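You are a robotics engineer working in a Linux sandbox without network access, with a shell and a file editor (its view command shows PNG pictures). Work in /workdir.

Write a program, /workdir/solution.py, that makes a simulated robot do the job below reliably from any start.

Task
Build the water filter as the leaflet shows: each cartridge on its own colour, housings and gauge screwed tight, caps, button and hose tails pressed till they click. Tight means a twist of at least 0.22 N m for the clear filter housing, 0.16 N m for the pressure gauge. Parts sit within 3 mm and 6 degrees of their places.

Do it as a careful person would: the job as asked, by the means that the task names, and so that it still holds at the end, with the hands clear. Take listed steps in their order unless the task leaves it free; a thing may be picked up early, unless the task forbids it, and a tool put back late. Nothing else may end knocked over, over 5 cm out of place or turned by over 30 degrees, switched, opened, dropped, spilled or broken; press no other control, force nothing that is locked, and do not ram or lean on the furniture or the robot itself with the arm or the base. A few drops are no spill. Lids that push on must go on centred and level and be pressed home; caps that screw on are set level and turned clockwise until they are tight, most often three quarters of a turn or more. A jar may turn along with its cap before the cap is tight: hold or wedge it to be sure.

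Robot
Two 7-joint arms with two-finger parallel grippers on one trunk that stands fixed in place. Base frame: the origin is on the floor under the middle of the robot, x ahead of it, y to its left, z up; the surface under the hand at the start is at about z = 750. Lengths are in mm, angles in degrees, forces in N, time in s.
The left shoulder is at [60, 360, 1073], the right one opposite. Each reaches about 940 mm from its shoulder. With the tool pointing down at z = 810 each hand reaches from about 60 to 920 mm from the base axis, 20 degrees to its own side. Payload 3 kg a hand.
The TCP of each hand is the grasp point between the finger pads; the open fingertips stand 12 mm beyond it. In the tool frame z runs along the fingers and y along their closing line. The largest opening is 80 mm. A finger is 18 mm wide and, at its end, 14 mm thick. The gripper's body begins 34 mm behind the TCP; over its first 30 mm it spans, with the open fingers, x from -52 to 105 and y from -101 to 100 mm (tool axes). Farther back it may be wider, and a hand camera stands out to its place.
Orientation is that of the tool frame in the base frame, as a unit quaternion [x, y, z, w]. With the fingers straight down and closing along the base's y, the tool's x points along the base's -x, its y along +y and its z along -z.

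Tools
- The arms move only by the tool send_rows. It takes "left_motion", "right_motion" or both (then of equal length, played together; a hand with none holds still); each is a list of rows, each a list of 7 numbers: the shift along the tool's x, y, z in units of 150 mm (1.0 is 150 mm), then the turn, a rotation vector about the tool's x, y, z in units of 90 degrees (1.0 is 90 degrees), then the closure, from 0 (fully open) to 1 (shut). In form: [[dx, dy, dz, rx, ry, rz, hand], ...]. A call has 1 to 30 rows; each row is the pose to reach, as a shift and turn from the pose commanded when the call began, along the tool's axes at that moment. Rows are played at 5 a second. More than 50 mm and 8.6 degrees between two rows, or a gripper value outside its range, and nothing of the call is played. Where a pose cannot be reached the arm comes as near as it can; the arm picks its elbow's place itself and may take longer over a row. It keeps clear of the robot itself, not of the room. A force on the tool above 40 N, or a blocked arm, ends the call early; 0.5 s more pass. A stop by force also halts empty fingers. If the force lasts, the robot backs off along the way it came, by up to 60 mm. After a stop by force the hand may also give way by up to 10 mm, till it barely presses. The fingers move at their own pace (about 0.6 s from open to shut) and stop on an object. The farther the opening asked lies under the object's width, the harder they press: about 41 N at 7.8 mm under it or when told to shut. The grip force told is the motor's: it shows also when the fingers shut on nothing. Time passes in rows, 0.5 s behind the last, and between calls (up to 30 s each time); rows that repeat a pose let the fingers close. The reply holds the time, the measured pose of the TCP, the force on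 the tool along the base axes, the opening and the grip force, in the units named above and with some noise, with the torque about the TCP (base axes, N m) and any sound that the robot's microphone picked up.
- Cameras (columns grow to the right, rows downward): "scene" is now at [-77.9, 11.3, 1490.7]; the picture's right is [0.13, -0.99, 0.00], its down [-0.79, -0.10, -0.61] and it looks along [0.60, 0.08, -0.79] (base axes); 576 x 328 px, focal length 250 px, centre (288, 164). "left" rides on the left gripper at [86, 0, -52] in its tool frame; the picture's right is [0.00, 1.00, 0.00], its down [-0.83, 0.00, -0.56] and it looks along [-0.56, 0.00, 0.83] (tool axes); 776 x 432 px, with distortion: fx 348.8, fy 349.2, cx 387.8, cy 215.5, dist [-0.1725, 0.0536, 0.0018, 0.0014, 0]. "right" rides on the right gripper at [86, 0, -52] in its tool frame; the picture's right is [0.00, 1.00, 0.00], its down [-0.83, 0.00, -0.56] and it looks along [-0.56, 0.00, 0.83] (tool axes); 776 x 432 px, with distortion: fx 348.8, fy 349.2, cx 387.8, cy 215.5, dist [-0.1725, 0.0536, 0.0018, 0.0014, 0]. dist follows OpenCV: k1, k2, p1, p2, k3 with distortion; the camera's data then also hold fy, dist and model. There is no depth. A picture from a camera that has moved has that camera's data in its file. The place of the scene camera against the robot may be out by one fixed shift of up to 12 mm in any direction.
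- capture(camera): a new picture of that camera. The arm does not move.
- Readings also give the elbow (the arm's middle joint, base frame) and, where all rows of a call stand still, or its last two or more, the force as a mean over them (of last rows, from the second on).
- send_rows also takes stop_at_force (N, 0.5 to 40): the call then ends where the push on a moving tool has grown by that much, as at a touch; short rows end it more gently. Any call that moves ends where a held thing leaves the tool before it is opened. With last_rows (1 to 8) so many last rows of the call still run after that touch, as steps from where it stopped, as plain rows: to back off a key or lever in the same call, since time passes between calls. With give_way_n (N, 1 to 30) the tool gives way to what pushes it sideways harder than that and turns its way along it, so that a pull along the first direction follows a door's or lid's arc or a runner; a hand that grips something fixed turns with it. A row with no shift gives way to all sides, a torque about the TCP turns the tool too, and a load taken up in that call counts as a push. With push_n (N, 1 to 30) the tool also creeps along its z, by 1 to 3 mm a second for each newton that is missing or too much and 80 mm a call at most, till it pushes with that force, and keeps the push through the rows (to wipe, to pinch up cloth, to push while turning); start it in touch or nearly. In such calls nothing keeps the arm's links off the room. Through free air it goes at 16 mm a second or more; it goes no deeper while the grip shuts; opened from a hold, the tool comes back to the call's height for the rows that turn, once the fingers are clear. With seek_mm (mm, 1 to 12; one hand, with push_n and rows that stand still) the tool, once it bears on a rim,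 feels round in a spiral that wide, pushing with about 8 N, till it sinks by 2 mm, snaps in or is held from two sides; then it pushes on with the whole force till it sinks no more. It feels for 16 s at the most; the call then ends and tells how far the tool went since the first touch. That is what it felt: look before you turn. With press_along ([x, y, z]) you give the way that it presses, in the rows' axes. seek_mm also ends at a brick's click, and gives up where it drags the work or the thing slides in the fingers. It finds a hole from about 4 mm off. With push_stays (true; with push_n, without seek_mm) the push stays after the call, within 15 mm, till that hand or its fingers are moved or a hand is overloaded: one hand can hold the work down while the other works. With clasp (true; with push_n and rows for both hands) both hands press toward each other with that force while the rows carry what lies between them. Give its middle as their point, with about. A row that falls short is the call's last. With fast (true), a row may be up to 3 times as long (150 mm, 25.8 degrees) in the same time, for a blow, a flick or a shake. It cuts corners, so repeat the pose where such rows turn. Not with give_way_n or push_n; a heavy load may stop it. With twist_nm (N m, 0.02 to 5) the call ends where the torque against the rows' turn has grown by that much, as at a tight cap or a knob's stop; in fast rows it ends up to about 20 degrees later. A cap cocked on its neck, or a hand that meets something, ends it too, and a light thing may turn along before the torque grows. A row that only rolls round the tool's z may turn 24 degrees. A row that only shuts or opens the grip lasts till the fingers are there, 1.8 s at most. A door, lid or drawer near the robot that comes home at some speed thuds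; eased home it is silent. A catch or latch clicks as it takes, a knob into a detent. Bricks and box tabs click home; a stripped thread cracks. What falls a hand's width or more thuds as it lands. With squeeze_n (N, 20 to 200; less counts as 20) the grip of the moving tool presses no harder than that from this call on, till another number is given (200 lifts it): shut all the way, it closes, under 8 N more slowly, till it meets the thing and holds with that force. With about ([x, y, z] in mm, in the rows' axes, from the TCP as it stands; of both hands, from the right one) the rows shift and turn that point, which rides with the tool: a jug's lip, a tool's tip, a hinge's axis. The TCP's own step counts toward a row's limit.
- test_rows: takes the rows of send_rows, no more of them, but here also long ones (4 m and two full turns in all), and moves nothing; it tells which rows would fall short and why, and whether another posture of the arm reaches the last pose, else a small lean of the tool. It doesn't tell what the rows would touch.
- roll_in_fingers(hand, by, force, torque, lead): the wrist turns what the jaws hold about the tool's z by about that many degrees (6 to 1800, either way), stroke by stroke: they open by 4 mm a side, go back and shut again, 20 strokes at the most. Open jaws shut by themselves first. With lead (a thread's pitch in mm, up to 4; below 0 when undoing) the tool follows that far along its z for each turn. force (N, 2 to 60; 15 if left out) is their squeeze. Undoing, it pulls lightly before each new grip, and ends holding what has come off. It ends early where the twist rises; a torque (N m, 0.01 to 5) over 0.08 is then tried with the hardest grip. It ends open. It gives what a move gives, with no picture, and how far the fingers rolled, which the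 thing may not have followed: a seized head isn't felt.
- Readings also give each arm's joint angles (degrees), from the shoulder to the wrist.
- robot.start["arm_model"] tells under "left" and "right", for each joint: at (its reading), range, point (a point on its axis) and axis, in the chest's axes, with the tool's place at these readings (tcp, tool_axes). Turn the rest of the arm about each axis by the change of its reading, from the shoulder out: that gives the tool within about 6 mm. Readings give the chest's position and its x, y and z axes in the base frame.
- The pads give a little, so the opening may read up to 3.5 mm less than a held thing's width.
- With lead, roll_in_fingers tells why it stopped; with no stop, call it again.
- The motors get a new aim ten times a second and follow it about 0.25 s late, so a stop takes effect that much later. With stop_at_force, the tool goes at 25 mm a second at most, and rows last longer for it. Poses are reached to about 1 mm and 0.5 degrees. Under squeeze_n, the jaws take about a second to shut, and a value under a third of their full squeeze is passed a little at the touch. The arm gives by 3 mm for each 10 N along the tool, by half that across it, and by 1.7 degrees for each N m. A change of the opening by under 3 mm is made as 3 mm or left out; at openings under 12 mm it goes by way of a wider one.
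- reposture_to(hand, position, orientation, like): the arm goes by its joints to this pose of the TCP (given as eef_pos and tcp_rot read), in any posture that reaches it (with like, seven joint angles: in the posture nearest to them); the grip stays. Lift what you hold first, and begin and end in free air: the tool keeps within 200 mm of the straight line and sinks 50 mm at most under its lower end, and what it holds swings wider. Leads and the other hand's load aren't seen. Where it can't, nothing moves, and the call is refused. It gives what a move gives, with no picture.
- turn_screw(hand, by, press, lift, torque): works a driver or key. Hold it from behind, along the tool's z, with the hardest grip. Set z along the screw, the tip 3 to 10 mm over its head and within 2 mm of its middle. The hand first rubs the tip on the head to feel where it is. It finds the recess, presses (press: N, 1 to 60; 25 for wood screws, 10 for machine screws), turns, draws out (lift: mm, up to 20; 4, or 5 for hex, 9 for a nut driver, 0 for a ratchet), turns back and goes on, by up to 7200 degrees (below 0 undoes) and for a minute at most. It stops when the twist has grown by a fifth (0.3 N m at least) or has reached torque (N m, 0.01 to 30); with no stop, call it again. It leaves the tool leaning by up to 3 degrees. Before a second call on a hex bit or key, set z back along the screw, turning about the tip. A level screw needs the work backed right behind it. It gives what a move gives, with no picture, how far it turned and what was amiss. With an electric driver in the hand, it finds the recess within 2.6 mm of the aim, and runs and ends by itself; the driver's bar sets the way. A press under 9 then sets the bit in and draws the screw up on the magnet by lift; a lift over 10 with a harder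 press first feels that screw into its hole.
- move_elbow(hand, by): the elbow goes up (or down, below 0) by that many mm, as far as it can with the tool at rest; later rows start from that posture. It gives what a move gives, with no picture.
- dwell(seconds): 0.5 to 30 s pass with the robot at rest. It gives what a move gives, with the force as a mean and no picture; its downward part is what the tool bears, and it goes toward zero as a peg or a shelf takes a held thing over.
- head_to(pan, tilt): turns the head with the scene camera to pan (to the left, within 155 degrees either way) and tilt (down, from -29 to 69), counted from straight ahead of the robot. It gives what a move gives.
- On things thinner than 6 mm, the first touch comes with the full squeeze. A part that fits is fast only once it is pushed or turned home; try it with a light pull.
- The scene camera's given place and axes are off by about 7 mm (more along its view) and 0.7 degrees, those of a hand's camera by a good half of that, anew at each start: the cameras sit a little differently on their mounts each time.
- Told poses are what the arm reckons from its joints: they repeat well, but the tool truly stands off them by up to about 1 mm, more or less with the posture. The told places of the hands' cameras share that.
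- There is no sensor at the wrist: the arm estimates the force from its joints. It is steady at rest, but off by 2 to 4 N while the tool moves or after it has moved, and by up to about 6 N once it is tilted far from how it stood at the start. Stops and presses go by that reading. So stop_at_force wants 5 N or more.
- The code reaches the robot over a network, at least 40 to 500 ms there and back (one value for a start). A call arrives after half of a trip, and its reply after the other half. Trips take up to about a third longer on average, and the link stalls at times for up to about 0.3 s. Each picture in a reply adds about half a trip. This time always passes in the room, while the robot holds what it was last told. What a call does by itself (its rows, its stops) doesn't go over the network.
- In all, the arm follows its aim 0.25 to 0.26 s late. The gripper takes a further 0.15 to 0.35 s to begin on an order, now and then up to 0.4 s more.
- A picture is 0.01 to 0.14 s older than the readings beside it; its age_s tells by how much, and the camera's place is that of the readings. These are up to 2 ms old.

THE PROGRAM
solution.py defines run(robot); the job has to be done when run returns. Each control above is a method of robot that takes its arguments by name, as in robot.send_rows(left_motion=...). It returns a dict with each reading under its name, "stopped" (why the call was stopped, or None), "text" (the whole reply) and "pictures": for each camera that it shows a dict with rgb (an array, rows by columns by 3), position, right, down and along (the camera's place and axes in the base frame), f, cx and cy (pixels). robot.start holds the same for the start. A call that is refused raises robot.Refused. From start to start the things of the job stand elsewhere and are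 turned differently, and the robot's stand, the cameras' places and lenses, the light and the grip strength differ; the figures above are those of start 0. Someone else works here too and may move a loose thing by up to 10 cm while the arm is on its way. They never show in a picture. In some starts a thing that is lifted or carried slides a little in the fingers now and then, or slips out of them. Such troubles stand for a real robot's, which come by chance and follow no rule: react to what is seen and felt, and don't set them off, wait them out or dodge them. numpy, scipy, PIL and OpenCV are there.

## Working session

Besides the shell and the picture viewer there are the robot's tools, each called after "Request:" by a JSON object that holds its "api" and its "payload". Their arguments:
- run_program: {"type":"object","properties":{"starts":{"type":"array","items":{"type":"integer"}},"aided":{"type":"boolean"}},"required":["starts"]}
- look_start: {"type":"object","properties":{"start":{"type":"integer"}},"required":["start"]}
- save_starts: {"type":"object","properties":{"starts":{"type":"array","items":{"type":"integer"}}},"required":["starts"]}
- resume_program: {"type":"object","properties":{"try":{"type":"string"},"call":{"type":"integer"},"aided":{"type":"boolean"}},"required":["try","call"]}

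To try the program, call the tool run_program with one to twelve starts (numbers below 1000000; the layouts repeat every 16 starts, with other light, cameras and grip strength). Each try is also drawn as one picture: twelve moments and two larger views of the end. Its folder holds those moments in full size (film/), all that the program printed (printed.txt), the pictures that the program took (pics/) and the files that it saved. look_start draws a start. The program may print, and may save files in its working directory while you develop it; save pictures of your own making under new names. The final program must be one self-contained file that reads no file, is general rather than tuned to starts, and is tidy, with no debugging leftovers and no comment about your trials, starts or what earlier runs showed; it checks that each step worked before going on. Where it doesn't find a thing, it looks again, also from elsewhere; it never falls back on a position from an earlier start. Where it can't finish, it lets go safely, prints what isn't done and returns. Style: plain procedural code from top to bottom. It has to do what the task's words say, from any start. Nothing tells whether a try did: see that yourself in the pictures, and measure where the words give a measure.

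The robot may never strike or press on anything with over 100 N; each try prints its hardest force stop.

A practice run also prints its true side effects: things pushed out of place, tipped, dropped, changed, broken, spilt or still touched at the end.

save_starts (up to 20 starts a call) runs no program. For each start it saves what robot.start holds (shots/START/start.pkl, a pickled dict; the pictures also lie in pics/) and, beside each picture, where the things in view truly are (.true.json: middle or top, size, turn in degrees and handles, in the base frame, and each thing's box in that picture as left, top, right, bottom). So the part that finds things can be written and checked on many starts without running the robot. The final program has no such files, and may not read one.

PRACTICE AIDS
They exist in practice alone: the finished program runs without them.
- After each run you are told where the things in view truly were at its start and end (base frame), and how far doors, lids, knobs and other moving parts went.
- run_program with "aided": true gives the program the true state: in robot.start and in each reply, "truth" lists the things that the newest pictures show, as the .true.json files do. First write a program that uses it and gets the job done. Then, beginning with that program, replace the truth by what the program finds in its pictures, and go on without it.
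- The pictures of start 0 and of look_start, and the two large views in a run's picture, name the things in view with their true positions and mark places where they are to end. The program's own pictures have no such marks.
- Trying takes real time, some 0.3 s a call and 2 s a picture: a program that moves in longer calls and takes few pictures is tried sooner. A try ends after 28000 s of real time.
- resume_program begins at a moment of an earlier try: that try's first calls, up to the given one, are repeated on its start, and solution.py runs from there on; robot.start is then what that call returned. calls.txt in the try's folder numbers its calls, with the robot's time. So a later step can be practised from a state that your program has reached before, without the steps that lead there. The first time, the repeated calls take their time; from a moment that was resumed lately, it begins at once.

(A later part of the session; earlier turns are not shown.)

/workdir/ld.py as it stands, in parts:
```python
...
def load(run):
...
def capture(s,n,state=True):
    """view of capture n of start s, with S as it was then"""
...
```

```bash
cd /workdir && cat src/k_mount.py src/dev.py; cat rep.sh lg.sh mk.sh final.sh
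```

```text
# ---------------------------------------------------------------- mounting parts

# Heights of a part's foot over the base's bottom: seated, surely entered on its seat, and clear of all under it.
SEATS = {"button": (30.5, 36.5, 72), "tail": (30.5, 36.5, 72), "gauge": (30.5, 37.7, 72), "ring": (30.3, 45, 90),
         "cap": (145, 149.5, 180), "housing": (35, 47.5, 175), **{colour: (46, 62.5, 92) for colour in COLOURS}}
CLICKS = ("button", "tail", "cap")
# Threads: pitch (mm), the usual turn till tight (degrees), and the twist to end with (N m).
THREADS = {"gauge": (1.25, 1450, 0.28), "housing": (3.0, 1080, 0.34)}


def seat_line():
    """The line on which this step's part goes home: its point at the level of the base's bottom, and its direction."""
    kind, place = S["step"]
    follow()
    if kind == "cap":
        cartridge = things_of(place)[0]
        return cartridge["p"] - cartridge["rot"][:, 2] * BOSS_TOP, cartridge["rot"][:, 2]
    return S["base"]["p"] + S["base"]["rot"] @ (*{**PEGS, **BOSSES}[place], 0), S["base"]["rot"][:, 2]


def foot_height(part):
    point, axis = seat_line()
    return float((part["p"] - point) @ axis)


def seat_taken():
    """The part, not yet fast, that has entered on this step's seat."""
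    kind, (point, axis) = S["step"][0], seat_line()
    (seat, entered, _), slack = SEATS[kind], 4 * (kind == "ring")
    return next((part for part in things_of(kind) if part["on"] != "base" and seat - 8 < foot_height(part) < entered + 2 + slack
                 and np.linalg.norm(np.cross(part["p"] - point, axis)) < 4 + slack and tilt_of(part) < 30), None)


def put_home(part, higher=0.0):
    point, axis = seat_line()
    part.update(p=point + axis * (SEATS[part["kind"]][0] + higher), rot=swing(UP, axis))


def see_on_seat(part, views):
    """Fit a part on this step's seat, at home, higher up or, if it is a ring, hanging aslant. Tells whether it is there."""
    kind, axis = part["kind"], seat_line()[1]
    put_home(part)
    starts = [(part["p"] + axis * z, part["rot"]) for z in np.arange(5, SEATS[kind][1] - SEATS[kind][0] + 2, 5)]
    starts += [(part["p"] + axis * 8, turn(heading(yaw), 17) @ part["rot"]) for yaw in YAWS[::4] if kind == "ring"]
    return refit(part, views, (0.8, 0.8, 2, 3, 3, 0.1), starts=starts, least=0.3, reaches=(6, 4, 3, 2))


def find_on_seat(views):
    part = new_thing(S["step"][0], np.zeros(3), np.eye(3))
    put_home(part)
    if see_on_seat(part, best_views(part, views)):
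        S["things"].append(part)


def over_seat(local, height, rot):
    """The tool's pose, near this attitude, that holds a part on its seat's line at this height."""
    point, axis = seat_line()
    rot = swing(rot @ local[1][:, 2], axis) @ rot
    return point + axis * height - rot @ local[0], rot


def mounting(hand):
    """The cheapest attitude for this hand at the seat. For a thread it is the start of a stroke of so many degrees."""
    kind = S["step"][0]
    local, (seat, _, clear) = held(hand)["local"] if held(hand) else (UP * END_GRIP[kind][1], DOWN), SEATS[kind]
    p, rot = (np.array(column) for column in zip(*(over_seat(local, seat + 14 * (kind == "ring"), tool_down(yaw)) for yaw in YAWS)))
    cost, blocker = rate(hand, p, rot, [], obstacles([held(hand), seat_taken()]), clear - seat)
    plans = []
    for steps in (9, 7, 5, 3) if kind in THREADS else (0,):
        for first in range(len(YAWS)):
            worst = max(range(first - steps, first + 1), key=lambda k: cost[k])
            effort = angle_of(rot[first] @ tool_pose(hand)[1].T) / 120 + (30 / steps if steps else 0)
            plans.append(dict(hand=hand, cost=cost[worst] + effort, blocker=blocker[worst], rot=tool_down(YAWS[first]), stroke=15.0 * steps))
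    return min(plans, key=lambda plan: plan["cost"])


def sight(hand):
    """Look where the seat is and how the part sits in the fingers."""
    (kind, place), view = S["step"], look(hand)
    if not refit(S["base"], [view], (3, 3, 0.3, 0.2, 0.2, 1.5), least=0.23, reaches=(12, 8, 5, 3, 2)):
        raise Trouble("the base is not where it was")
    follow()
    if kind == "cap":
        refit(things_of(place)[0], [view], (1, 1, 0.3, 0.7, 0.7, 0.1))
        attach(things_of(place)[0], "base")
    if held(hand):
        check_hold(hand, view, (0.7, 0.7, 1, 3, 3, 0.3) if kind == "ring" else (0.7, 0.3, 1.5, 0.2, 1.5, 0.2))
    return view


def push(hand, force, **options):
    send(hand, [aimed_pose(hand)] * 5, push_n=force, **options)


def lay_ring(hand, rot):
    """Drop the held ring round its boss. The inner finger keeps wide of the spigot till the last moment."""
    ring, (_, entered, clear) = held(hand), SEATS["ring"]
    at = lambda height, wide: over_seat((ring["local"][0] * (1, wide, 0) + UP * 15.5, DOWN), height, rot)
    travel(hand, *at(clear, 1.17))
    for pose in ((entered + 7, 1.17), (entered, 1)):
        sight(hand)
        if feel_to(hand, *at(*pose)) > 3:
            raise Trouble("the ring meets something on its way down")
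    note_height(ring)  #DEV


def engage(hand, rot):
    """Bring the held part over its seat and onto it. If it lands on the rim, feel for the way in."""
    part = held(hand)
    seat, entered, clear = SEATS[part["kind"]]
    travel(hand, *over_seat(part["local"], clear, rot))
    sight(hand)
    if feel_to(hand, *over_seat(part["local"], entered + 9, rot)) > 8:
        raise Trouble(f"the {part['kind']} meets something on its way down")
    for _ in range(3):
        sight(hand)
        feel_to(hand, *over_seat(part["local"], seat, rot), step=2)
        note_height(part)  #DEV
        if foot_height(part) > entered:
            push(hand, 9, seek_mm=4)
            note_height(part)  #DEV
        if foot_height(part) <= entered or S["clicked"]:
            return
        back_off(hand, 10)
    raise Trouble(f"the {part['kind']} does not go onto its seat")


def regrip(hand, part, rot, level):
    """Bring the open fingers square to a part that stands on its seat at this height, and shut them."""
    width, height = END_GRIP[part["kind"]]
    move(hand, *over_seat((UP * height, DOWN), level, rot))
    put_home(part, level - SEATS[part["kind"]][0])
    seize(hand, part, width)


def press(hand, rot):
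    """Press the held part home till it clicks; a cartridge has no click. A new hold takes the side load off it."""
    part = held(hand)
    seat = SEATS[part["kind"]][0]
    for forces in ((9, 15), (15, 22, 27, 32)):
        if len(forces) > 2:
            loosen(hand, 9)
            regrip(hand, part, rot, max(foot_height(part), seat + 1))
        for force in forces:
            push(hand, force)
            note_height(part)  #DEV
            if S["clicked"] or part["kind"] in COLOURS and foot_height(part) < seat + 2:
                return


def turned(pose, point, axis, degrees):
    """The pose turned clockwise about a line."""
    spin = turn(axis, -degrees)
    return point + spin @ (pose[0] - point), spin @ pose[1]


def screw(hand, rot, stroke):
    """Turn the held part down its thread stroke by stroke, then tighten it in small steps to a measured twist."""
    part, (point, axis) = held(hand), seat_line()
    kind = part["kind"]
    (pitch, usual, tight), width, seat = THREADS[kind], END_GRIP[kind][0], SEATS[kind][0]
    level, total, snug = min(foot_height(part), seat + pitch * usual / 360), 0.0, False
    twist = lambda: reading(hand, "ft_torque") @ axis
    while total < 1.7 * usual:
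        start, free = aimed_pose(hand), twist()
        stopped = False
        if snug:
            for angle in np.arange(2, min(stroke, 41), 2):
                send(hand, [turned((start[0] - 2 * axis, start[1]), point, axis, angle)])
                if twist() - free > tight + 0.1:
                    break
        else:
            stopped = send(hand, [turned(start, point, axis, angle) for angle in np.arange(7.5, stroke + 1, 7.5)], push_n=6, twist_nm=0.45)
        went, loaded = (rotvec(start[1].T @ tool_pose(hand)[1])[2] + 90) % 360 - 90, twist()
        total += max(went, 20)
        level = max(level - pitch * went / 360, foot_height(part), seat)
        part["on"] = None
        grip(hand, width + 12)
        say("stroke", kind, "went", went, "total", total, "level", level, foot_height(part), "snug", snug, "twist", loaded - twist(), loaded - free)  #DEV
        if snug and loaded - twist() > tight:
            return
        snug = loaded - twist() > 0.1 if snug else stopped
        send_rows(hand, [((0, 0, -4), (0, 0, -angle), width + 12) for angle in np.linspace(0, went, int(abs(went) / 23) + 2)])
        regrip(hand, part, rot, level)
    raise Trouble(f"the {kind} does not get tight")


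def seated(part):
    """Whether the part, as it was last seen, sits at its place."""
    point, axis = seat_line()
    say("seated", part["kind"], part["p"] - point - axis * SEATS[part["kind"]][0], angle_between(part["rot"][:, 2], axis))  #DEV
    return np.linalg.norm(part["p"] - point - axis * SEATS[part["kind"]][0]) < 3 and angle_between(part["rot"][:, 2], axis) < 6


def flatten_ring(hand, ring):
    """Press a ring that hangs on its boss down with both fingertips."""
    point, axis = seat_line()
    slope = (ring["rot"][:, 2] - axis) * (1, 1, 0)
    rots = np.array([tool_down(yaw) for yaw in YAWS])
    p = np.tile(point + axis * (SLAB + 17.5), (len(rots), 1))
    cost = rate(hand, p, rots, [], obstacles([ring]))[0] - 20 * np.abs(rots[:, :, 1] @ unit(slope)) + angle_of(rots @ tool_pose(hand)[1].T) / 90
    S["gap"][hand] = 47.5
    travel(hand, p[0] + UP * 40, rots[cost.argmin()])
    feel_to(hand, p[0], rots[cost.argmin()], step=3)
    back_off(hand, HOVER)


def fasten(part, plan):
    """Bring a part that is on its seat home, take the hand away and check the result."""
    hand, kind = plan["hand"], part["kind"]
    if kind in THREADS:
        screw(hand, plan["rot"], plan["stroke"])
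        back_off(hand, HOVER)
    elif held(hand):
        if kind != "ring":
            press(hand, plan["rot"])
        let_go(hand)
    if kind in CLICKS:
        if not S["clicked"]:
            raise Trouble(f"the {kind} does not click")
    else:
        for attempt in range(3):
            if not see_on_seat(part, [sight(hand)]):
                forget(part)
                raise Trouble(f"the {kind} is not seen on its seat")
            if seated(part):
                break
            if kind != "ring" or attempt == 2:
                raise Trouble(f"the {kind} does not sit at its place")
            flatten_ring(hand, part)
    if kind not in COLOURS:
        put_home(part)
    attach(part, "base")


def mount(hand):
    """Mount the held part."""
    part, plan = held(hand), mounting(hand)
    if plan["cost"] >= BLOCKED:
        raise Trouble(f"the hand has no room at the seat of the {part['kind']}")
    park(OTHER[hand])
    S["clicked"] = False
    (lay_ring if part["kind"] == "ring" else engage)(hand, plan["rot"])
    fasten(part, plan)


def finish(part, plan):
    """Take a new hold of a part that is already on its seat, and bring it home."""
    hand, (width, height) = plan["hand"], END_GRIP[part["kind"]]
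    park(OTHER[hand])
    S["gap"][hand] = width + 15
    at = lambda higher: over_seat((UP * height, DOWN), max(foot_height(part), SEATS[part["kind"]][0]) + higher, plan["rot"])
    travel(hand, *at(HOVER))
    if part["kind"] != "ring":
        see_on_seat(part, [sight(hand)])
        if feel_to(hand, *at(0)) > 4:
            raise Trouble(f"the fingers do not get down beside the {part['kind']}")
        seize(hand, part, width)
    fasten(part, plan)

# ---- development helpers (not in the final file)
import time, pickle, os, traceback
DEV = dict(n=0, log=None, pics=[], t0=time.time(), truth=[], cpu=0)
def say(*a):
    if DEV["log"] is None: DEV["log"] = open("log.txt", "w")
    print(*[np.round(x, 1).tolist() if isinstance(x, np.ndarray) else round(float(x), 2) if isinstance(x, float) else x for x in a], file=DEV["log"], flush=True)
def trace_call(name, arguments, r):
    DEV["n"] += 1
    if name == "capture":
        h = arguments["camera"]; DEV["truth"] = r.get("truth") or []
        pic = dict(r["pictures"][h]); pic["rgb"] = cv2.imencode(".png", pic["rgb"], [cv2.IMWRITE_PNG_COMPRESSION, 1])[1]
        os.makedirs("cap", exist_ok=True)
        pickle.dump(dict(n=DEV["n"], cam=h, pic=pic, truth=r.get("truth"), r={k: v for k, v in S["reading"].items() if k not in ("pictures", "text", "truth", "arm_model")},
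                         S={k: S.get(k) for k in ("things", "base", "fix", "gain", "mount", "leaflet", "fixtures", "gap", "arms", "chest", "step", "lost", "failed")}), open(f"cap/{DEV['n']}.pkl", "wb"))
        say(f"#{DEV['n']} capture {h}"); return
    extra = [l for l in r["text"].split("\n") if not l.startswith(("left_", "right_", "clock", "chest", "head", "right joints", "left joints", "stops so far", "stopped in row"))]
    hs = [h for h in HANDS if arguments.get("hand") == h or h + "_motion" in arguments]
    opt = {k: v for k, v in arguments.items() if k not in ("left_motion", "right_motion", "hand", "position", "orientation", "like")}
    s = f"#{DEV['n']} {name[:3]} t={r.get('clock')} rt={time.time()-DEV['t0']:.0f} " + " ".join(f"{k[:5]}={v}" for k, v in opt.items())
    for h in hs:
        if h + "_eef_pos" in r: s += f" {h[0].upper()}{len(arguments.get(h+'_motion',''))} {r[h+'_eef_pos']} F{r[h+'_force']} T{r[h+'_ft_torque'][2]} o{r[h+'_opening']} q3={r[h+'_joint angles'][2]:.0f} q7={r[h+'_joint angles'][6]:.0f}"
    say(s.replace(", ", " "), "STOP " + r["stopped"].replace("the commanded pose", "cp").replace("the force on the tool", "F").replace(" (the readings are from after the stop)", "").replace("stopped in ", "")[:110] if r["stopped"] else "", *extra)
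TRUE_NAMES = {"base": "filter base", "ring": "sealing ring", "white": "white sed", "black": "black carbon", "orange": "orange resin", "tail": "hose tail", "button": "button", "gauge": "gauge", "cap": "end cap", "housing": "housing"}
def true_error(thing):
    c = [t for t in DEV["truth"] if TRUE_NAMES.get(thing["kind"], "?") in t["name"]]
    if not c: return ""
    m = thing["p"] + thing["rot"][:, 2] * {"base": 33, "gauge": 14.5, "cap": 7, "button": 8.5}.get(thing["kind"], height_of(thing["kind"]) / 2)
    t = min(c, key=lambda t: np.linalg.norm(m - t["centre"]))
    return f"ERR{(m - t['centre']).round(1).tolist()} tilt {tilt_of(thing):.0f}/{t.get('tilt')}".replace(", ", " ")
def note_fit(thing, before, tries):
    say("  fit", thing["kind"], thing["on"] or "", f"{thing['score']:.2f}/{thing['evidence']:.0f}", "moved", thing["p"] - before[0], f"{angle_between(thing['rot'][:,2], before[1][:,2]):.1f}d",
        *([f"{t['evidence']:.0f}" for t in tries] if len(tries) > 1 else []), true_error(thing))
def note_stock():
    say("STOCK", "; ".join(f"{t['kind']}{middle(t).round().astype(int).tolist()}t{tilt_of(t):.0f}s{t.get('score',0):.2f}".replace(", ", " ") for t in S["things"] if not t["on"] and t["kind"] != "pin"),
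        "MISSING", {k: n - len(things_of(k)) for k, n in WANTED.items() if n != len(things_of(k))})
def note_height(part):
    say("  height", part["kind"], foot_height(part), "aside", part["p"] - seat_line()[0] - seat_line()[1] * foot_height(part), "clicked", S["clicked"])
def note_plan(plan):
    kind, place = S["step"]
    say(f"PLAN #{DEV['n']} t={S['reading']['clock']} {kind}>{place}:", plan["hand"], plan["use"], plan["part"]["kind"], middle(plan["part"]).round(), f"tilt {tilt_of(plan['part']):.0f} cost {plan['cost']:.0f}", "mount" if plan["mount"] else "STAGE")
def note_trouble(error):
    say(f"TROUBLE #{DEV['n']}", error)
_run = run
ONLY = {}
def run(robot):
    cv2.setNumThreads(1)
    pickle.dump({k: v for k, v in robot.start.items() if k not in ("text", "pictures")}, open("start.pkl", "wb"))
    k = int(os.getcwd().split("start")[-1].split("_")[0]) if "start" in os.getcwd() else -1
    if k in ONLY: STEPS[:] = [s for s in STEPS if any(s[0] == w or (w == "cart" and s[0] in COLOURS) for w in ONLY[k].split())]
    try: _run(robot)
    except Exception: say("CRASH", traceback.format_exc()); print("CRASH")
    if "room" in S: pickle.dump({k: S[k] for k in ("room", "floor")}, open("maps.pkl", "wb"))
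    say("END", S["reading"]["clock"], "cpu", time.process_time())
#!/bin/bash
# rep.sh RUN : troubles etc. of a batch
for d in /workdir/runs/$1_start*; do k=${d##*start}; echo "== $k (L$((k%16))) $(grep -h ^END $d/log.txt) $(tail -1 $d/printed.txt | cut -c1-100)"
grep -h "^TROUBLE\|CRASH\|^PLAN.*finish" $d/log.txt | cut -c1-150; grep -h "^STOCK" $d/log.txt | grep -o "MISSING {.\+}" | sort | uniq -c
grep -h "^stroke" $d/log.txt | grep "snug True" | awk '{printf "%s %s %s; ", substr($2,1,1),$6,$13}'; echo "staged $(grep -c STAGE $d/log.txt)"; grep "40 N\|heard: thud\|crack\|out of reach" $d/log.txt | sed -E 's/ rt=[0-9]+//; s/, /,/g; s/F\[.*q7=-?[0-9]+//' | cut -c1-130; done
#!/bin/bash
# lg.sh run from to : log lines between call numbers, shortened
f=$(ls -d /workdir/runs/*_start$1 | tail -1)/log.txt
awk -v a=$2 -v b=$3 '/^#/{n=substr($1,2)+0} n>=a&&n<=b' $f | grep -v "capture\|fit pin" | sed -E 's/ rt=[0-9]+//; s/, /,/g; s/ q3=-?[0-9]+//; s/ sen / /' | cut -c1-${4:-190}
#!/bin/bash
# mk.sh [exp.py] : solution.py = sources + dev helpers (+ experiment)
cd /workdir; (echo "import os;os.environ['OMP_NUM_THREADS']=os.environ['OPENBLAS_NUM_THREADS']='1'"; cat src/[a-y]_*.py src/dev.py $1) > solution.py; python3 -m py_compile solution.py
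#!/bin/bash
# final.sh : solution.py = sources without dev lines
cd /workdir; cat src/[a-y]_*.py | grep -v '#DEV' > solution.py; python3 -m py_compile solution.py; python3 lint.py solution.py
```

```bash
cd /workdir && ./rep.sh 021 2>&1 | cut -c1-170
```

```text
== 176 (L0) END 1422.8 cpu 116.88 The water filter is built.
TROUBLE #396 the fingers did not get the cap
g 1466.5 0.5; h 1120.72 0.82; h 1120.36 0.41; h 1122.36 0.55; staged 3
== 177 (L1) END 1412.5 cpu 116.14 The water filter is built.
TROUBLE #117 the fingers do not get down beside the tail
TROUBLE #282 the ring has slipped
g 1465.94 0.43; h 1121.05 0.72; h 1118.79 0.86; h 1120.85 0.61; staged 2
== 178 (L2) END 1258.8 cpu 107.84 The water filter is built.
g 1463.7 0.45; h 1121.23 0.59; h 1120.73 0.53; h 1120.6 0.49; staged 1
== 180 (L4) END 844.9 cpu 102.58 Stopped because the white could not be brought to its seat. Not done: white (white), black (black), 
g 1474.53 0.33; staged 3
#253 sen t=605.1 stop_=7 R16 [484.6 -175.1 784.8]  STOP row 16 (right hand): F passed its limit at 40 N; cp is now the measured on
== 181 (L5) END 2250.2 cpu 192.57 Stopped because the housing is not to be seen. Not done: housing (orange)
TROUBLE #572 the housing is not to be seen
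TROUBLE #614 the housing is not to be seen
TROUBLE #660 the housing is not to be seen
TROUBLE #706 the housing is not to be seen
TROUBLE #748 the housing is not to be seen
TROUBLE #799 the housing is not to be seen
TROUBLE #846 the housing is not to be seen
TROUBLE #885 the housing is not to be seen
     16 MISSING {'housing': 1}
g 1478.18 0.54; h 1120.86 0.47; h 1120.5 0.49; staged 2
#238 sen t=586.5 squee=20 R1 [466.0 -278.8 785.1]  STOP row 1 (right hand): F passed its limit at 40 N; cp is now the measured one
#468 sen t=1104.6  L30 [298.3 138.9 857.8]   heard: thud,thud
== 185 (L9) END 857.9 cpu 103.45 Stopped because no hand can get at the white. Not done: white (white), black (black), orange (orange
TROUBLE #290 the white has slipped
TROUBLE #297 no hand can get at the white
TROUBLE #304 no hand can get at the white
TROUBLE #311 no hand can get at the white
TROUBLE #318 no hand can get at the white
TROUBLE #325 no hand can get at the white
TROUBLE #333 no hand can get at the white
TROUBLE #340 no hand can get at the white
      7 MISSING {'pin': 1}
g 1462.2 0.75; staged 3
#271 sen t=669.0 squee=20 R1 [415.9 -181.9 784.7]  STOP row 1 (right hand): F passed its limit at 40 N; cp is now the measured one
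== 186 (L10) END 776.6 cpu 99.08 Stopped because the ring does not sit at its place. Not done: ring (white), ring (black), ring (oran
TROUBLE #221 the ring does not sit at its place
PLAN #231 finish ('ring', 'white')
TROUBLE #241 the ring does not sit at its place
PLAN #249 finish ('ring', 'white')
TROUBLE #259 the ring does not sit at its place
PLAN #267 finish ('ring', 'white')
TROUBLE #277 the ring does not sit at its place
PLAN #285 finish ('ring', 'white')
TROUBLE #295 the ring does not sit at its place
PLAN #303 finish ('ring', 'white')
TROUBLE #313 the ring does not sit at its place
PLAN #321 finish ('ring', 'white')
TROUBLE #331 the ring does not sit at its place
PLAN #339 finish ('ring', 'white')
TROUBLE #349 the ring does not sit at its place
g 1464.44 0.74; staged 0
== 187 (L11) END 1362.5 cpu 117.22 The water filter is built.
TROUBLE #147 send_rows was refused: 32 is not a number from 1 to 30
PLAN #156 finish ('tail', 'out')
g 1463.4 0.7; h 1121.47 0.55; h 1121.31 0.73; h 1119.1 0.48; staged 2
#290 sen t=648.0 squee=20 R1 [427.7 -425.4 784.8]  STOP row 1 (right hand): F passed its limit at 40 N; cp is now the measured one
== 188 (L12) END 1419.2 cpu 115.58 The water filter is built.
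TROUBLE #38 reposture_to was refused: it found no way there; nothing moved
g 1464.08 0.42; h 1119.7 0.59; h 1120.4 0.52; h 1120.5 0.5; staged 4
#37 sen t=115.3  R11 [308.7 308.6 852.5]   right hand out of reach,approached as far as the arm can: row 8 (row 8: the arm would m
#40 sen t=122.7  R10 [307.2 306.8 1055.1]   right hand out of reach,approached as far as the arm can: row 4 (row 4: the arm would 
== 189 (L13) END 1412.8 cpu 116.49 The water filter is built.
TROUBLE #134 the fingers do not get down beside the tail
TROUBLE #150 the tail is not where it was
g 1462.61 0.34; h 1120.95 0.51; h 1122.31 0.83; h 1121.57 0.6; staged 1
== 190 (L14) END 1670.0 cpu 142.25 The water filter is built.
TROUBLE #142 the gauge has slipped
TROUBLE #143 the gauge has slipped
TROUBLE #163 the gauge is not where it was
TROUBLE #173 the gauge is not where it was
TROUBLE #210 the fingers did not get the gauge
TROUBLE #224 the gauge has slipped
TROUBLE #245 the gauge is not where it was
g 1461.89 0.46; h 1120.66 0.82; h 1132.87 0.86; h 1120.54 0.57; staged 10
#358 sen t=856.1 squee=20 R1 [458.9 -232.8 785.2]  STOP row 1 (right hand): F passed its limit at 40 N; cp is now the measured one
== 191 (L15) END 278.7 cpu 80.5 The hands could not be taken clear: the left hand was stopped on its way.
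TROUBLE #108 the left hand was stopped on its way
TROUBLE #111 the left hand was stopped on its way
TROUBLE #114 the left hand was stopped on its way
TROUBLE #117 the left hand was stopped on its way
TROUBLE #120 the left hand was stopped on its way
TROUBLE #123 the left hand was stopped on its way
TROUBLE #126 the left hand was stopped on its way
TROUBLE #129 the left hand was stopped on its way
staged 1
#107 sen t=255.6  L24 [719.0 162.0 1123.9]  STOP row 13 (left hand): F passed its limit at 40 N; cp is now the measured one the le
#125 sen t=272.4  L16 [715.6 162.2 1124.9]  STOP row 4 (left hand): the arm was blocked (hand on something outside); cp is now the
#128 sen t=275.2  L16 [715.3 162.3 1125.0]  STOP row 4 (left hand): the arm was blocked (hand on something outside); cp is now the
```

```bash
cd /workdir && ./lg.sh 191 85 116 260; grep "^STOCK" runs/021_start191/log.txt | head -1
```

```text
#85 t=201.3  R2 [420.8 -140.4 820.5] F[0.3 1.0 -0.5] T-0.06 o21.6 q7=-67 
#86 t=203.3 stop_=7 R7 [420.2 -140.4 846.5] F[0.0 1.0 -0.9] T0.0 o21.6 q7=-70 
#87 t=204.5  R3 [420.5 -140.9 880.2] F[0.9 0.2 -1.3] T0.08 o21.6 q7=-73 
PLAN #87 t=204.5 tail>out: right side housing [355.0,266.0,784.0] tilt 90 cost 11 STAGE
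#88 t=209.2  R17 [344.7 259.6 843.9] F[0.8 -0.6 1.3] T0.24 o68.5 q7=41 
  fit housing  0.54/21 moved [1.2,-0.5,-0.2] 0.5d ERR[-0.4 -0.5 -0.8] tilt 90/90
#90 t=213.1 stop_=7 R16 [346.0 260.2 783.2] F[0.8 0.1 -0.4] T0.11 o68.5 q7=41 
#91 t=214.8 squee=200 R1 [345.9 260.2 783.1] F[0.4 0.4 -0.8] T0.06 o52.9 q7=41 
  fit housing right 0.48/12 moved [-0.4,-0.0,-0.6] 0.3d ERR[-0.9 -0.4 -1.1] tilt 90/90
#93 t=216.6 stop_=7 R5 [345.5 259.8 803.1] F[1.7 1.4 -1.2] T-0.01 o52.9 q7=41 
#94 t=223.8  R30 [382.9 11.5 946.7] F[2.1 2.0 2.2] T0.36 o52.9 q7=-90 
#95 t=227.2  R14 [476.9 -90.1 919.4] F[1.5 1.8 4.6] T0.14 o52.9 q7=-169 
  fit housing right 0.15/-14 moved [-0.0,0.5,0.6] 0.1d -14 -18 -19 -18 -16 -23 -24 ERR[-0.9 0.7 -2.3] tilt 0/0
#97 t=234.0  L29 [475.0 -90.6 1067.4] F[0.6 -0.5 -2.5] T0.05 o52.7 q7=-52 
  fit housing right 0.39/13 moved [2.1,-0.5,0.1] 0.8d 13 3 -6 ERR[0.0 -0.5 -2.0] tilt 1/0
#99 t=238.1 stop_=7 L16 [478.9 -91.1 1006.7] F[1.4 -2.0 0.4] T0.09 o52.7 q7=-49 
#100 t=240.2 squee=200 L1 [478.8 -91.0 1006.7] F[1.4 -2.3 0.2] T0.1 o37.0 q7=-49 
#101 t=241.1 squee=200 R1 [477.4 -89.9 919.7] F[0.5 2.9 3.9] T-0.2 o68.9 q7=-169 
#102 t=243.1  R7 [446.1 -195.1 919.4] F[1.6 1.1 5.0] T0.07 o68.9 q7=-169 
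  fit housing left 0.35/7 moved [-0.2,0.0,0.8] 0.1d ERR[-0.1 -0.6 -0.5] tilt 0/0
#104 t=249.9  R30 [301.4 -520.7 1119.4] F[0.5 0.3 -0.9] T0.11 o68.9 q7=-44 
#105 t=250.7  R1 [300.4 -520.6 1119.3] F[-0.1 0.4 -0.7] T0.13 o68.9 q7=-44 
#106 rep t=252.0  R0 [300.0 -519.8 1120.0] F[0.5 -0.6 -0.1] T0.03 o68.9 q7=-33 
#107 t=255.6  L24 [719.0 162.0 1123.9] F[-0.8 -1.4 -1.1] T0.04 o37.0 q7=-90 STOP row 13 (left hand): F passed its limit at 40 N; cp is now the measured one the left wrist leant on something,up to 57 N
#108 t=256.4  L2 [717.0 162.4 1124.5] F[1.2 -1.9 -2.7] T-0.03 o37.0 q7=-90 STOP row 2 (left hand): the arm was blocked; cp is now the measured one the left wrist leant on something,up to 37 N hardest press of base,trunk or arm so far: 35 N
TROUBLE #108 the left hand was stopped on its way
  fit housing left 0.25/-4 moved [-0.3,0.2,0.5] 0.4d -4 -5 -13 -24 ERR[-0.3 -0.2 0.3] tilt 4/4
#110 t=258.3  L17 [717.4 162.3 1124.5] F[0.5 -1.8 -2.6] T0.01 o37.0 q7=-90 STOP row 4 (left hand): the arm was blocked (hand on something outside); cp is now the measured one the left wrist leant on something,up to 39 N hardest press of base,trunk or arm so fa
#111 t=259.1  L2 [716.9 162.3 1124.6] F[1.1 -1.8 -2.0] T0.01 o37.0 q7=-90 STOP row 2 (left hand): the arm was blocked (hand on something outside); cp is now the measured one the left wrist leant on something,up to 32 N hardest press of base,trunk or arm so far
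TROUBLE #111 the left hand was stopped on its way
  fit housing left 0.25/-4 moved [-0.0,-0.0,0.0] 0.2d -4 -5 -10 -22 ERR[-0.3 -0.1 0.5] tilt 4/4
#113 t=261.1  L17 [716.8 162.3 1124.6] F[-0.1 -1.3 -1.4] T0.02 o37.0 q7=-90 STOP row 4 (left hand): the arm was blocked (hand on something outside); cp is now the measured one the left wrist leant on something,up to 34 N hardest press of base,trunk or arm so f
#114 t=261.9  L2 [716.8 162.3 1124.6] F[0.9 -1.0 -2.2] T0.04 o37.0 q7=-90 STOP row 2 (left hand): the arm was blocked (hand on something outside); cp is now the measured one the left wrist leant on something,up to 31 N hardest press of base,trunk or arm so far
TROUBLE #114 the left hand was stopped on its way
  fit housing left 0.24/-4 moved [0.4,0.2,-0.5] 0.1d -4 -4 -10 -22 ERR[-0.2 -0.2 -1.0] tilt 4/4
#116 t=263.9  L17 [716.9 162.2 1124.6] F[1.2 -1.7 -1.4] T0.05 o37.0 q7=-90 STOP row 4 (left hand): the arm was blocked (hand on something outside); cp is now the measured one the left wrist leant on something,up to 41 N hardest press of base,trunk or arm so fa
STOCK base[529 -100 789]t0s0.70; ring[576 -392 772]t0s0.85; ring[484 -391 772]t0s0.80; ring[391 -390 772]t0s0.76; cap[654 -387 757]t0s0.70; cap[484 -246 764]t0s0.61; cap[373 -223 764]t0s0.65; orange[526 255 810]t0s0.82; black[552 160 810]t0s0.82; housing[452 274 833]t0s0.56; housing[355 266 784]t90s0.59; housing[564 318 778]t90s0.45; white[349 14 810]t0s0.37; button[526 -271 765]t0s0.75; gauge[344 189 773]t10s0.48; tail[425 213 766]t99s0.63; tail[410 87 763]t97s0.54 MISSING {}
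```

```bash
cd /workdir && ./lg.sh 181 440 475 220; grep "^STOCK" runs/021_start181/log.txt | head -1
```

```text
#440 t=1040.8  R2 [483.3 138.2 948.9] F[-1.1 0.6 2.1] T0.11 o48.6 q7=-46 
#441 t=1043.5 squee=200 R1 [483.4 138.1 947.9] F[-2.3 1.1 2.8] T0.1 o36.7 q7=-46 
#442 t=1047.8 push_=6 twist=0.45 R18 [482.8 138.9 946.9] F[-1.3 0.9 7.4] T0.14 o36.7 q7=82 
#443 t=1048.9 squee=200 R1 [483.1 138.3 944.5] F[-1.2 0.7 2.8] T0.04 o48.6 q7=82 
stroke housing went 135.3 total 945.88 level 38.11 38.11 snug False twist 0.1 0.04
#444 t=1051.1  R7 [483.3 137.7 948.3] F[-0.8 0.4 1.5] T0.11 o48.6 q7=-46 
#445 t=1053.0  R2 [482.9 138.9 946.6] F[-0.3 -1.5 3.0] T0.04 o48.6 q7=-46 
#446 t=1054.9 squee=200 R1 [483.4 139.0 946.7] F[0.0 -0.7 2.6] T-0.02 o36.7 q7=-46 
#447 t=1059.2 push_=6 twist=0.45 R18 [483.6 138.6 945.4] F[-1.7 -0.4 6.8] T0.12 o36.7 q7=82 
#448 t=1060.8 squee=200 R1 [483.6 138.5 945.3] F[-0.8 -1.0 1.7] T0.11 o48.6 q7=82 
stroke housing went 134.98 total 1080.86 level 36.98 36.82 snug False twist 0.01 0.14
#449 t=1062.9  R7 [484.2 137.2 947.0] F[-2.0 0.4 1.5] T0.13 o48.6 q7=-46 
#450 t=1064.1  R2 [482.8 139.0 945.7] F[0.3 -0.6 1.7] T0.1 o48.6 q7=-46 
#451 t=1065.6 squee=200 R1 [483.2 139.1 945.8] F[-0.3 0.5 1.8] T0.07 o36.7 q7=-46 
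#452 t=1066.9 push_=6 twist=0.45 R18 [483.2 139.2 945.7] F[-0.8 0.6 1.8] T-0.44 o36.7 q7=-38 STOP row 3 (right hand): the torque grew by the amount asked; cp is now the measured one
#453 t=1068.0 squee=200 R1 [483.2 139.2 945.7] F[0.7 0.4 1.7] T0.02 o48.6 q7=-39 
stroke housing went 8.83 total 1100.86 level 36.91 36.88 snug False twist -0.46 -0.51
#454 t=1069.2  R2 [483.1 138.8 949.6] F[-1.2 0.7 1.2] T0.12 o48.6 q7=-47 
#455 t=1070.3  R2 [483.2 139.0 945.7] F[-1.6 -0.5 1.5] T0.07 o48.6 q7=-46 
#456 t=1072.3 squee=200 R1 [483.1 138.9 945.9] F[-2.1 -0.9 1.8] T0.07 o37.0 q7=-46 
#457 t=1073.2  R1 [483.0 139.3 945.8] F[0.0 1.5 4.2] T0.52 o37.0 q7=-45 
#458 t=1074.4 squee=200 R1 [483.3 138.7 944.0] F[-0.1 -1.1 2.6] T0.05 o49.1 q7=-44 
stroke housing went 1.1 total 1120.86 level 36.9 36.81 snug True twist 0.47 0.45
#459 t=1075.9  R4 [484.1 138.4 1004.3] F[-0.6 0.1 -0.2] T0.02 o49.1 q7=-46 
  fit base  0.37/6 moved [-0.3,0.5,0.1] 0.0d ERR[1.0 -1.4 0.4] tilt 0/0
  fit housing  0.46/19 moved [-0.2,-0.4,-0.6] 0.2d 19 20 3 ERR[159.9 -202.3 83.4] tilt 0/90
seated housing [-0.2,-0.4,-0.6] 0.2
PLAN #460 t=1075.9 housing>black: left side housing [431.0,401.0,783.0] tilt 97 cost 16 mount
#461 t=1083.9  R30 [298.1 -518.6 1121.5] F[-1.3 0.2 3.5] T0.07 o49.1 q7=-24 
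#462 t=1088.8  L20 [430.0 404.9 843.3] F[-1.0 -3.0 -1.0] T-0.05 o69.1 q7=97 
  fit housing  0.42/10 moved [1.9,1.0,0.5] 1.1d ERR[-0.5 -1.3 0.2] tilt 97/96
#464 t=1093.2 stop_=7 L16 [430.0 405.9 782.5] F[-1.3 -0.5 0.5] T0.08 o69.1 q7=115 
#465 t=1095.1 squee=200 L1 [430.3 405.9 782.8] F[-0.7 -0.2 0.8] T0.04 o53.0 q7=115 
  fit housing left 0.12/-5 moved [-0.4,-0.0,-0.4] 0.4d ERR[0.1 -1.3 0.3] tilt 97/97
#467 t=1097.3 stop_=7 L5 [430.1 405.8 802.1] F[-1.1 -1.3 -2.3] T-0.14 o53.0 q7=106 
#468 t=1104.6  L30 [298.3 138.9 857.8] F[0.5 -1.0 -3.1] T-0.36 o53.0 q7=-61  heard: thud,thud
#469 t=1109.3  L20 [370.9 0.2 921.1] F[2.3 -1.1 -4.6] T0.0 o53.0 q7=-183 
  fit housing left 0.10/-5 moved [0.3,-0.3,0.1] 0.2d -5 -3 -3 -3 -8 -10 -11 ERR[0.2 -0.1 -0.2] tilt 0/1
#471 t=1115.4  R23 [371.3 -0.1 1052.1] F[0.2 -0.1 2.8] T0.1 o53.0 q7=-60 
  fit housing left 0.57/35 moved [0.1,-2.7,0.3] 0.6d 35 24 8 ERR[0.1 -2.0 -1.3] tilt 1/1
#473 t=1119.9 stop_=7 R16 [371.6 -1.0 992.4] F[0.2 0.7 2.5] T0.13 o53.0 q7=-59 
#474 t=1121.8 squee=200 R1 [371.6 -1.1 992.4] F[-0.2 0.7 2.2] T0.18 o36.7 q7=-59 
#475 t=1123.1 squee=200 L1 [371.2 0.3 920.8] F[1.4 -1.9 -1.6] T-0.04 o69.1 q7=-183 
STOCK base[480 50 790]t0s0.77; ring[536 -291 772]t0s0.82; ring[444 -291 772]t0s0.78; ring[352 -291 772]t0s0.71; cap[597 -201 760]t27s0.81; cap[466 -150 764]t0s0.67; cap[328 -135 764]t0s0.69; orange[397 268 810]t0s0.86; black[564 258 810]t0s0.72; housing[528 378 784]t91s0.64; housing[431 401 783]t97s0.51; white[449 254 810]t0s0.70; button[330 -7 765]t0s0.83; gauge[379 -153 771]t0s0.58; tail[332 117 764]t99s0.58; tail[329 189 764]t96s0.59 MISSING {'housing': 1}
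```

```bash
cd /workdir && ls runs/021_start191 runs/021_start191/film; cat pm2.py; cat ld.py
```

```text
runs/021_start191:
calls.txt
cap
film
film.png
log.txt
maps.pkl
pics
printed.txt
solution.py
start.pkl

runs/021_start191/film:
00_0s.png
01_14s.png
02_37s.png
03_49s.png
04_103s.png
05_119s.png
06_143s.png
07_165s.png
08_196s.png
09_224s.png
10_264s.png
11_279s.png
# pm2.py cols scale start:n start:n ... -> v/a.png montage of whole captures
from ld import *
cols,sc=int(sys.argv[1]),float(sys.argv[2]);ims=[]
for a in sys.argv[3:]:
    s,ns=a.split(':')
    for n in ns.split(','):
        n=min(caps(s),key=lambda c:abs(c-int(n)));v=capture(s,n);im=(255*(v['rgb']/255.)**.8).astype(np.uint8)[...,::-1]
        im=cv2.resize(im,None,fx=sc,fy=sc,interpolation=cv2.INTER_AREA if sc<1 else cv2.INTER_CUBIC);cv2.putText(im,f'{s} {n}',(2,12),0,.45,(0,255,255),1);ims.append(im)
sheet(ims,cols)
import os;os.environ['OMP_NUM_THREADS']=os.environ['OPENBLAS_NUM_THREADS']='1'
import pickle,time,sys,glob
exec(''.join(open(f).read() for f in sorted(glob.glob('/workdir/src/[a-y]_*.py'))))
cv2.setNumThreads(0);np.set_printoptions(precision=2,suppress=True,linewidth=170)
def say(*a): print(*[round(x,2) if isinstance(x,float) else x for x in a])
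MOUNT=(np.array([86.4,0,-52.1]),np.array([[0,1,0],[-.827,0,-.5622],[-.5622,0,.827]]).T)
def load(run):
    d=pickle.load(open(glob.glob(f'/workdir/runs/{run}')[-1]+'/pics.pkl','rb'))
    st=d['start']
    S.clear()
    S.update(reading=st,aim={},gap={h:80. for h in HANDS},chest=np.array(st['chest position']),arms={h:{k:np.array(v) for k,v in st['arm_model'][h].items()} for h in HANDS},fix={},gain={},things=[],leaflet=[],lost=set(),failed=[],mount={h:MOUNT for h in HANDS})
    for h in HANDS: S['arms'][h]['axis']=unit(S['arms'][h]['axis'])
    V=[];T={}
    for e in d['pics']:
        S['reading']=e['r']
        v=make_view(e['pic'],e['cam'] if e['cam']!='scene' else None);v['n']=e['n'];v['r']=e['r'];V.append(v)
        for t in e['truth'] or []: T[(t['name'],tuple(t['centre']))]=t
    return V,list(T.values()),d
import os
def survey_of(run,V): return [v for v in V if v['hand'] and v['gap']>70][:10 if run[:3]=='006' else 14]
def loadc(run):
    V,T,d=load(run);f='/workdir/v/fix_'+run.replace('*','')+'.pkl'
    if os.path.exists(f): S['fix'],S['pts']=pickle.load(open(f,'rb'))
    else:
        S['pts']=calibrate(survey_of(run,V));pickle.dump((S['fix'],S['pts']),open(f,'wb'))
    for v in V:
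        if v['hand']: correct(v,S['fix'][v['hand']])
    return V,T,d
KN={'blue':'base','red':'ring','white':'white','black':'black','orange':'orange','brass':'tail','yellow':'button','pressure':'gauge','green':'cap','clear':'housing'}
def truth_things(T):
    out=[]
    for t in T:
        k=KN.get(t['name'].split()[0])
        if k is None or not any(w in t['name'] for w in('filter','seal','cartr','tail','button','gauge','end cap')) or 'board' in t['name']: continue
        h=66 if k=='base' else height_of(k)
        th=new_thing(k,np.array(t['centre'])-[0,0,h/2],turn(UP,t['yaw']+(90 if k=='base' else 0)-0));th['t']=t
        if k=='base': th['rot']=turn(UP,t['yaw'])
        out.append(th)
    return out
exec(open('/workdir/ov.py').read())

NEW=[f'017_start{n}' for n in (96,97,98,100,102,103,109,111)]
OLD=[f'006_start{n}' for n in range(48,64)]
def loadt(run):
    V,T,d=loadc(run);S['things'],S['gain']=pickle.load(open(f'/workdir/v/things_{run}.pkl','rb'));find_leaflet(S['pts']);return V,T,d
def tilt(t): return angle_between(t['rot'][:,2],UP)
def true_of(g,TT):
    c=[t for t in TT if t['kind']==g['kind']]
    return min(c,key=lambda t:np.linalg.norm(np.array(t['t']['centre'])-middle(g)))['t'] if c else None
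def pmap(f,L):
    import multiprocessing as mp
    with mp.Pool(2) as p: return p.map(f,L,1)

def rundir(s): return sorted(glob.glob(f'/workdir/runs/*_start{s}' if '_' not in str(s) else f'/workdir/runs/{s}'))[-1]
def capture(s,n,state=True):
    """view of capture n of start s, with S as it was then"""
    d=pickle.load(open(f'{rundir(s)}/cap/{n}.pkl','rb'))
    if state: S.update(d['S']); S.update(aim={},busy=d['cam'],clicked=False,spot=None);S['lost']=S.get('lost') or set();S['failed']=S.get('failed') or []
    keep=S.get('reading'); S['reading']=d['r']
    d['pic']['rgb']=cv2.imdecode(d['pic']['rgb'],1)
    v=make_view(d['pic'],d['cam']);v['n']=n;v['truth']=d['truth'] or [];v['r']=d['r']
    if not state and keep: S['reading']=keep
    return v
def caps(s): return sorted(int(os.path.basename(f)[:-4]) for f in glob.glob(f'{rundir(s)}/cap/*.pkl'))
def nearest(kind,p): return min(things_of(kind),key=lambda t:np.linalg.norm(middle(t)-p))
def true_near(v,thing):
    nm={"base": "filter base", "ring": "sealing ring", "white": "white sed", "black": "black carbon", "orange": "orange resin", "tail": "hose tail", "button": "button", "gauge": "gauge", "cap": "end cap", "housing": "housing"}[thing['kind']]
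    c=[t for t in v['truth'] if nm in t['name']]
    return min(c,key=lambda t:np.linalg.norm(middle(thing)-t['centre'])) if c else None
note_fit=note_stock=note_height=note_plan=note_trouble=lambda *a:None
```

View /workdir/runs/021_start191/film/11_279s.png

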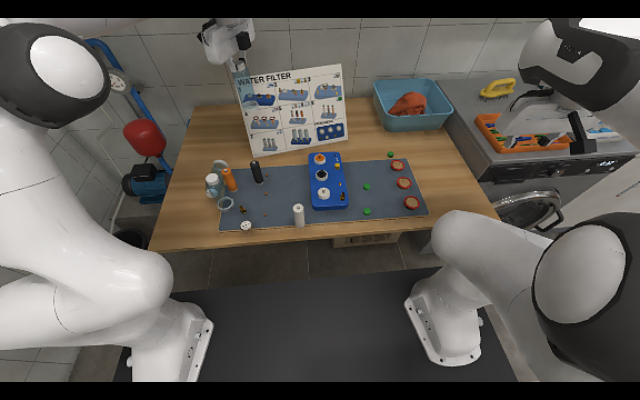

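```bash
cd /workdir
cat > solution.py <<'E'
import pickle
def run(robot):
    out=[]
    for pan,tilt in ((0,5),(35,5),(-35,5),(0,25)):
        robot.head_to(pan=pan,tilt=tilt)
        out.append(robot.capture(camera="scene")["pictures"]["scene"])
    pickle.dump(out,open("up.pkl","wb"))
    robot.head_to(pan=150,tilt=-20)
E
```

```text
(no output)
```

Request:
{"api": "run_program", "payload": {"starts": [191,176,181], "aided": true}}

```text
start 191: the program ran to its end; ended at 10 s after 9 calls; force stops 0; side effects: none; picture: runs/022_start191/film.png
truly, at the start (base frame, mm): blue filter base middle [528.0, -99.0, 790.0], turned -1.0 degrees; red sealing ring middle [392.0, -388.0, 772.0], turned -90.0 degrees; white sediment cartridge middle [349.0, 15.0, 810.0], turned 104.0 degrees; red sealing ring middle [484.0, -388.0, 772.0], turned -90.0 degrees; black carbon cartridge middle [553.0, 160.0, 810.0], turned 22.0 degrees; red sealing ring middle [576.0, -389.0, 772.0], turned -90.0 degrees; orange resin cartridge middle [527.0, 255.0, 810.0], turned -168.0 degrees; brass hose tail middle [425.0, 214.0, 766.0], turned -18.0 degrees; brass hose tail middle [409.0, 88.0, 766.0], turned -65.0 degrees; yellow air vent button middle [526.0, -269.0, 766.0], turned 68.0 degrees; pressure gauge middle [345.0, 191.0, 772.0], turned -115.0 degrees; green end cap middle [373.0, -222.0, 764.0], turned -168.0 degrees; green end cap middle [484.0, -244.0, 764.0], turned -171.0 degrees; green end cap middle [654.0, -385.0, 757.0], turned 56.0 degrees; clear filter housing middle [356.0, 266.0, 784.0], turned -60.0 degrees; clear filter housing middle [453.0, 275.0, 833.0], turned -179.0 degrees
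truly, at the end (base frame, mm): blue filter base middle [528.0, -99.0, 790.0], turned -1.0 degrees; red sealing ring middle [392.0, -388.0, 772.0], turned -90.0 degrees; white sediment cartridge middle [349.0, 15.0, 810.0], turned 104.0 degrees; red sealing ring middle [484.0, -388.0, 772.0], turned -90.0 degrees; black carbon cartridge middle [553.0, 160.0, 810.0], turned 22.0 degrees; red sealing ring middle [576.0, -389.0, 772.0], turned -90.0 degrees; orange resin cartridge middle [527.0, 255.0, 810.0], turned -168.0 degrees; brass hose tail middle [425.0, 214.0, 766.0], turned -18.0 degrees; brass hose tail middle [409.0, 88.0, 766.0], turned -65.0 degrees; yellow air vent button middle [526.0, -269.0, 766.0], turned 68.0 degrees; green end cap middle [373.0, -222.0, 764.0], turned -168.0 degrees; green end cap middle [484.0, -244.0, 764.0], turned -171.0 degrees; green end cap middle [654.0, -385.0, 757.0], turned 56.0 degrees; clear filter housing middle [356.0, 266.0, 784.0], turned -60.0 degrees; clear filter housing middle [453.0, 275.0, 833.0], turned -179.0 degrees; clear filter housing middle [564.0, 319.0, 777.0], turned 175.0 degrees

start 176: the program ran to its end; ended at 11 s after 9 calls; force stops 0; side effects: none; picture: runs/022_start176/film.png
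truly, at the start (base frame, mm): blue filter base middle [564.0, 43.0, 790.0], turned 95.0 degrees; red sealing ring middle [398.0, -250.0, 772.0], turned -90.0 degrees; white sediment cartridge middle [423.0, 427.0, 810.0], turned 132.0 degrees; red sealing ring middle [490.0, -250.0, 772.0], turned -90.0 degrees; black carbon cartridge middle [601.0, 307.0, 810.0], turned -173.0 degrees; red sealing ring middle [582.0, -250.0, 772.0], turned -90.0 degrees; orange resin cartridge middle [418.0, 19.0, 810.0], turned 58.0 degrees; brass hose tail middle [434.0, -84.0, 766.0], turned -46.0 degrees; brass hose tail middle [333.0, -34.0, 761.0], turned -178.0 degrees; yellow air vent button middle [386.0, 319.0, 766.0], turned 132.0 degrees; pressure gauge middle [337.0, -332.0, 766.0], turned 172.0 degrees; green end cap middle [493.0, -142.0, 764.0], turned -58.0 degrees; green end cap middle [367.0, -102.0, 764.0], turned 37.0 degrees; green end cap middle [663.0, -138.0, 757.0], turned 153.0 degrees; clear filter housing middle [354.0, 384.0, 784.0], turned -15.0 degrees; clear filter housing middle [374.0, 119.0, 784.0], turned -124.0 degrees
truly, at the end (base frame, mm): blue filter base middle [564.0, 43.0, 790.0], turned 95.0 degrees; white sediment cartridge middle [423.0, 427.0, 810.0], turned 132.0 degrees; black carbon cartridge middle [601.0, 307.0, 810.0], turned -173.0 degrees; red sealing ring middle [582.0, -250.0, 772.0], turned -90.0 degrees; orange resin cartridge middle [418.0, 19.0, 810.0], turned 58.0 degrees; brass hose tail middle [434.0, -84.0, 766.0], turned -46.0 degrees; green end cap middle [493.0, -142.0, 764.0], turned -58.0 degrees; green end cap middle [663.0, -138.0, 757.0], turned 153.0 degrees; clear filter housing middle [374.0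, 119.0, 784.0], turned -124.0 degrees; clear filter housing middle [571.0, 432.0, 784.0], turned -15.0 degrees; water filter leaflet middle [792.0, 168.0, 883.0], turned -99.0 degrees; filter parts board middle [490.0, 60.0, 761.0], turned -90.0 degrees; clothes peg middle [682.0, -627.0, 860.0], turned -89.0 degrees; small orange t-shirt middle [929.0, -396.0, 786.0], its own corners (two of the hem, then the upper outer ends) [[1015.0, -381.0, 756.0], [937.0, -400.0, 755.0], [881.0, -297.0, 755.0], [986.0, -470.0, 755.0]], the middle of its top edge [839.0, -368.0, 756.0], 21% lying open; pale blue wash basin middle [930.0, -387.0, 800.0], turned -90.0 degrees
truly, parts that move: clothes peg jaw turns from 0 (shut) to 18 (open) degrees: -0 at the start, -0 to -0 on the way, -0 at the end

start 181: the program ran to its end; ended at 12 s after 9 calls; force stops 0; side effects: none; picture: runs/022_start181/film.png
truly, at the start (base frame, mm): blue filter base middle [481.0, 51.0, 790.0], turned -78.0 degrees; red sealing ring middle [353.0, -289.0, 772.0], turned -90.0 degrees; white sediment cartridge middle [450.0, 255.0, 810.0], turned 104.0 degrees; red sealing ring middle [445.0, -290.0, 772.0], turned -90.0 degrees; black carbon cartridge middle [565.0, 258.0, 810.0], turned -7.0 degrees; red sealing ring middle [537.0, -291.0, 772.0], turned -90.0 degrees; orange resin cartridge middle [398.0, 268.0, 810.0], turned -13.0 degrees; brass hose tail middle [330.0, 189.0, 766.0], turned -82.0 degrees; brass hose tail middle [333.0, 117.0, 766.0], turned -98.0 degrees; yellow air vent button middle [330.0, -6.0, 766.0], turned 113.0 degrees; pressure gauge middle [379.0, -152.0, 772.0], turned 86.0 degrees; green end cap middle [329.0, -134.0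, 764.0], turned -172.0 degrees; green end cap middle [467.0, -149.0, 764.0], turned 166.0 degrees; green end cap middle [597.0, -200.0, 762.0], turned 164.0 degrees; clear filter housing middle [322.0, 340.0, 784.0], turned 12.0 degrees; clear filter housing middle [431.0, 402.0, 783.0], turned 39.0 degrees
truly, at the end (base frame, mm): blue filter base middle [481.0, 51.0, 790.0], turned -78.0 degrees; white sediment cartridge middle [450.0, 255.0, 810.0], turned 104.0 degrees; black carbon cartridge middle [565.0, 258.0, 810.0], turned -7.0 degrees; red sealing ring middle [537.0, -291.0, 772.0], turned -90.0 degrees; green end cap middle [597.0, -200.0, 762.0], turned 164.0 degrees; clear filter housing middle [431.0, 402.0, 783.0], turned 39.0 degrees; clear filter housing middle [529.0, 380.0, 784.0], turned -22.0 degrees; water filter leaflet middle [743.0, 59.0, 883.0], turned -95.0 degrees; filter parts board middle [447.0, 20.0, 761.0], turned -90.0 degrees
```

```bash
cd /workdir && python3 -c "
import pickle,cv2,numpy as np
rows=[]
for s in (191,176,181):
    P=pickle.load(open(f'runs/022_start{s}/up.pkl','rb'))
    rows.append(np.hstack([P[k]['rgb'][...,::-1] for k in (1,0,2)]))
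    print(s,[np.round(P[0][k],3).tolist() for k in ('position','right','down','along')])
cv2.imwrite('v/a.png',np.vstack(rows))"
```

```text
191 [[-52.1, 0.1, 1578.1], [0.001, -1.0, 0.0], [-0.088, -0.0, -0.996], [0.996, 0.001, -0.088]]
176 [[-52.1, -0.0, 1578.4], [-0.0, -1.0, 0.0], [-0.086, 0.0, -0.996], [0.996, -0.0, -0.086]]
181 [[-52.0, 0.1, 1578.3], [0.001, -1.0, 0.0], [-0.087, -0.0, -0.996], [0.996, 0.001, -0.087]]
```

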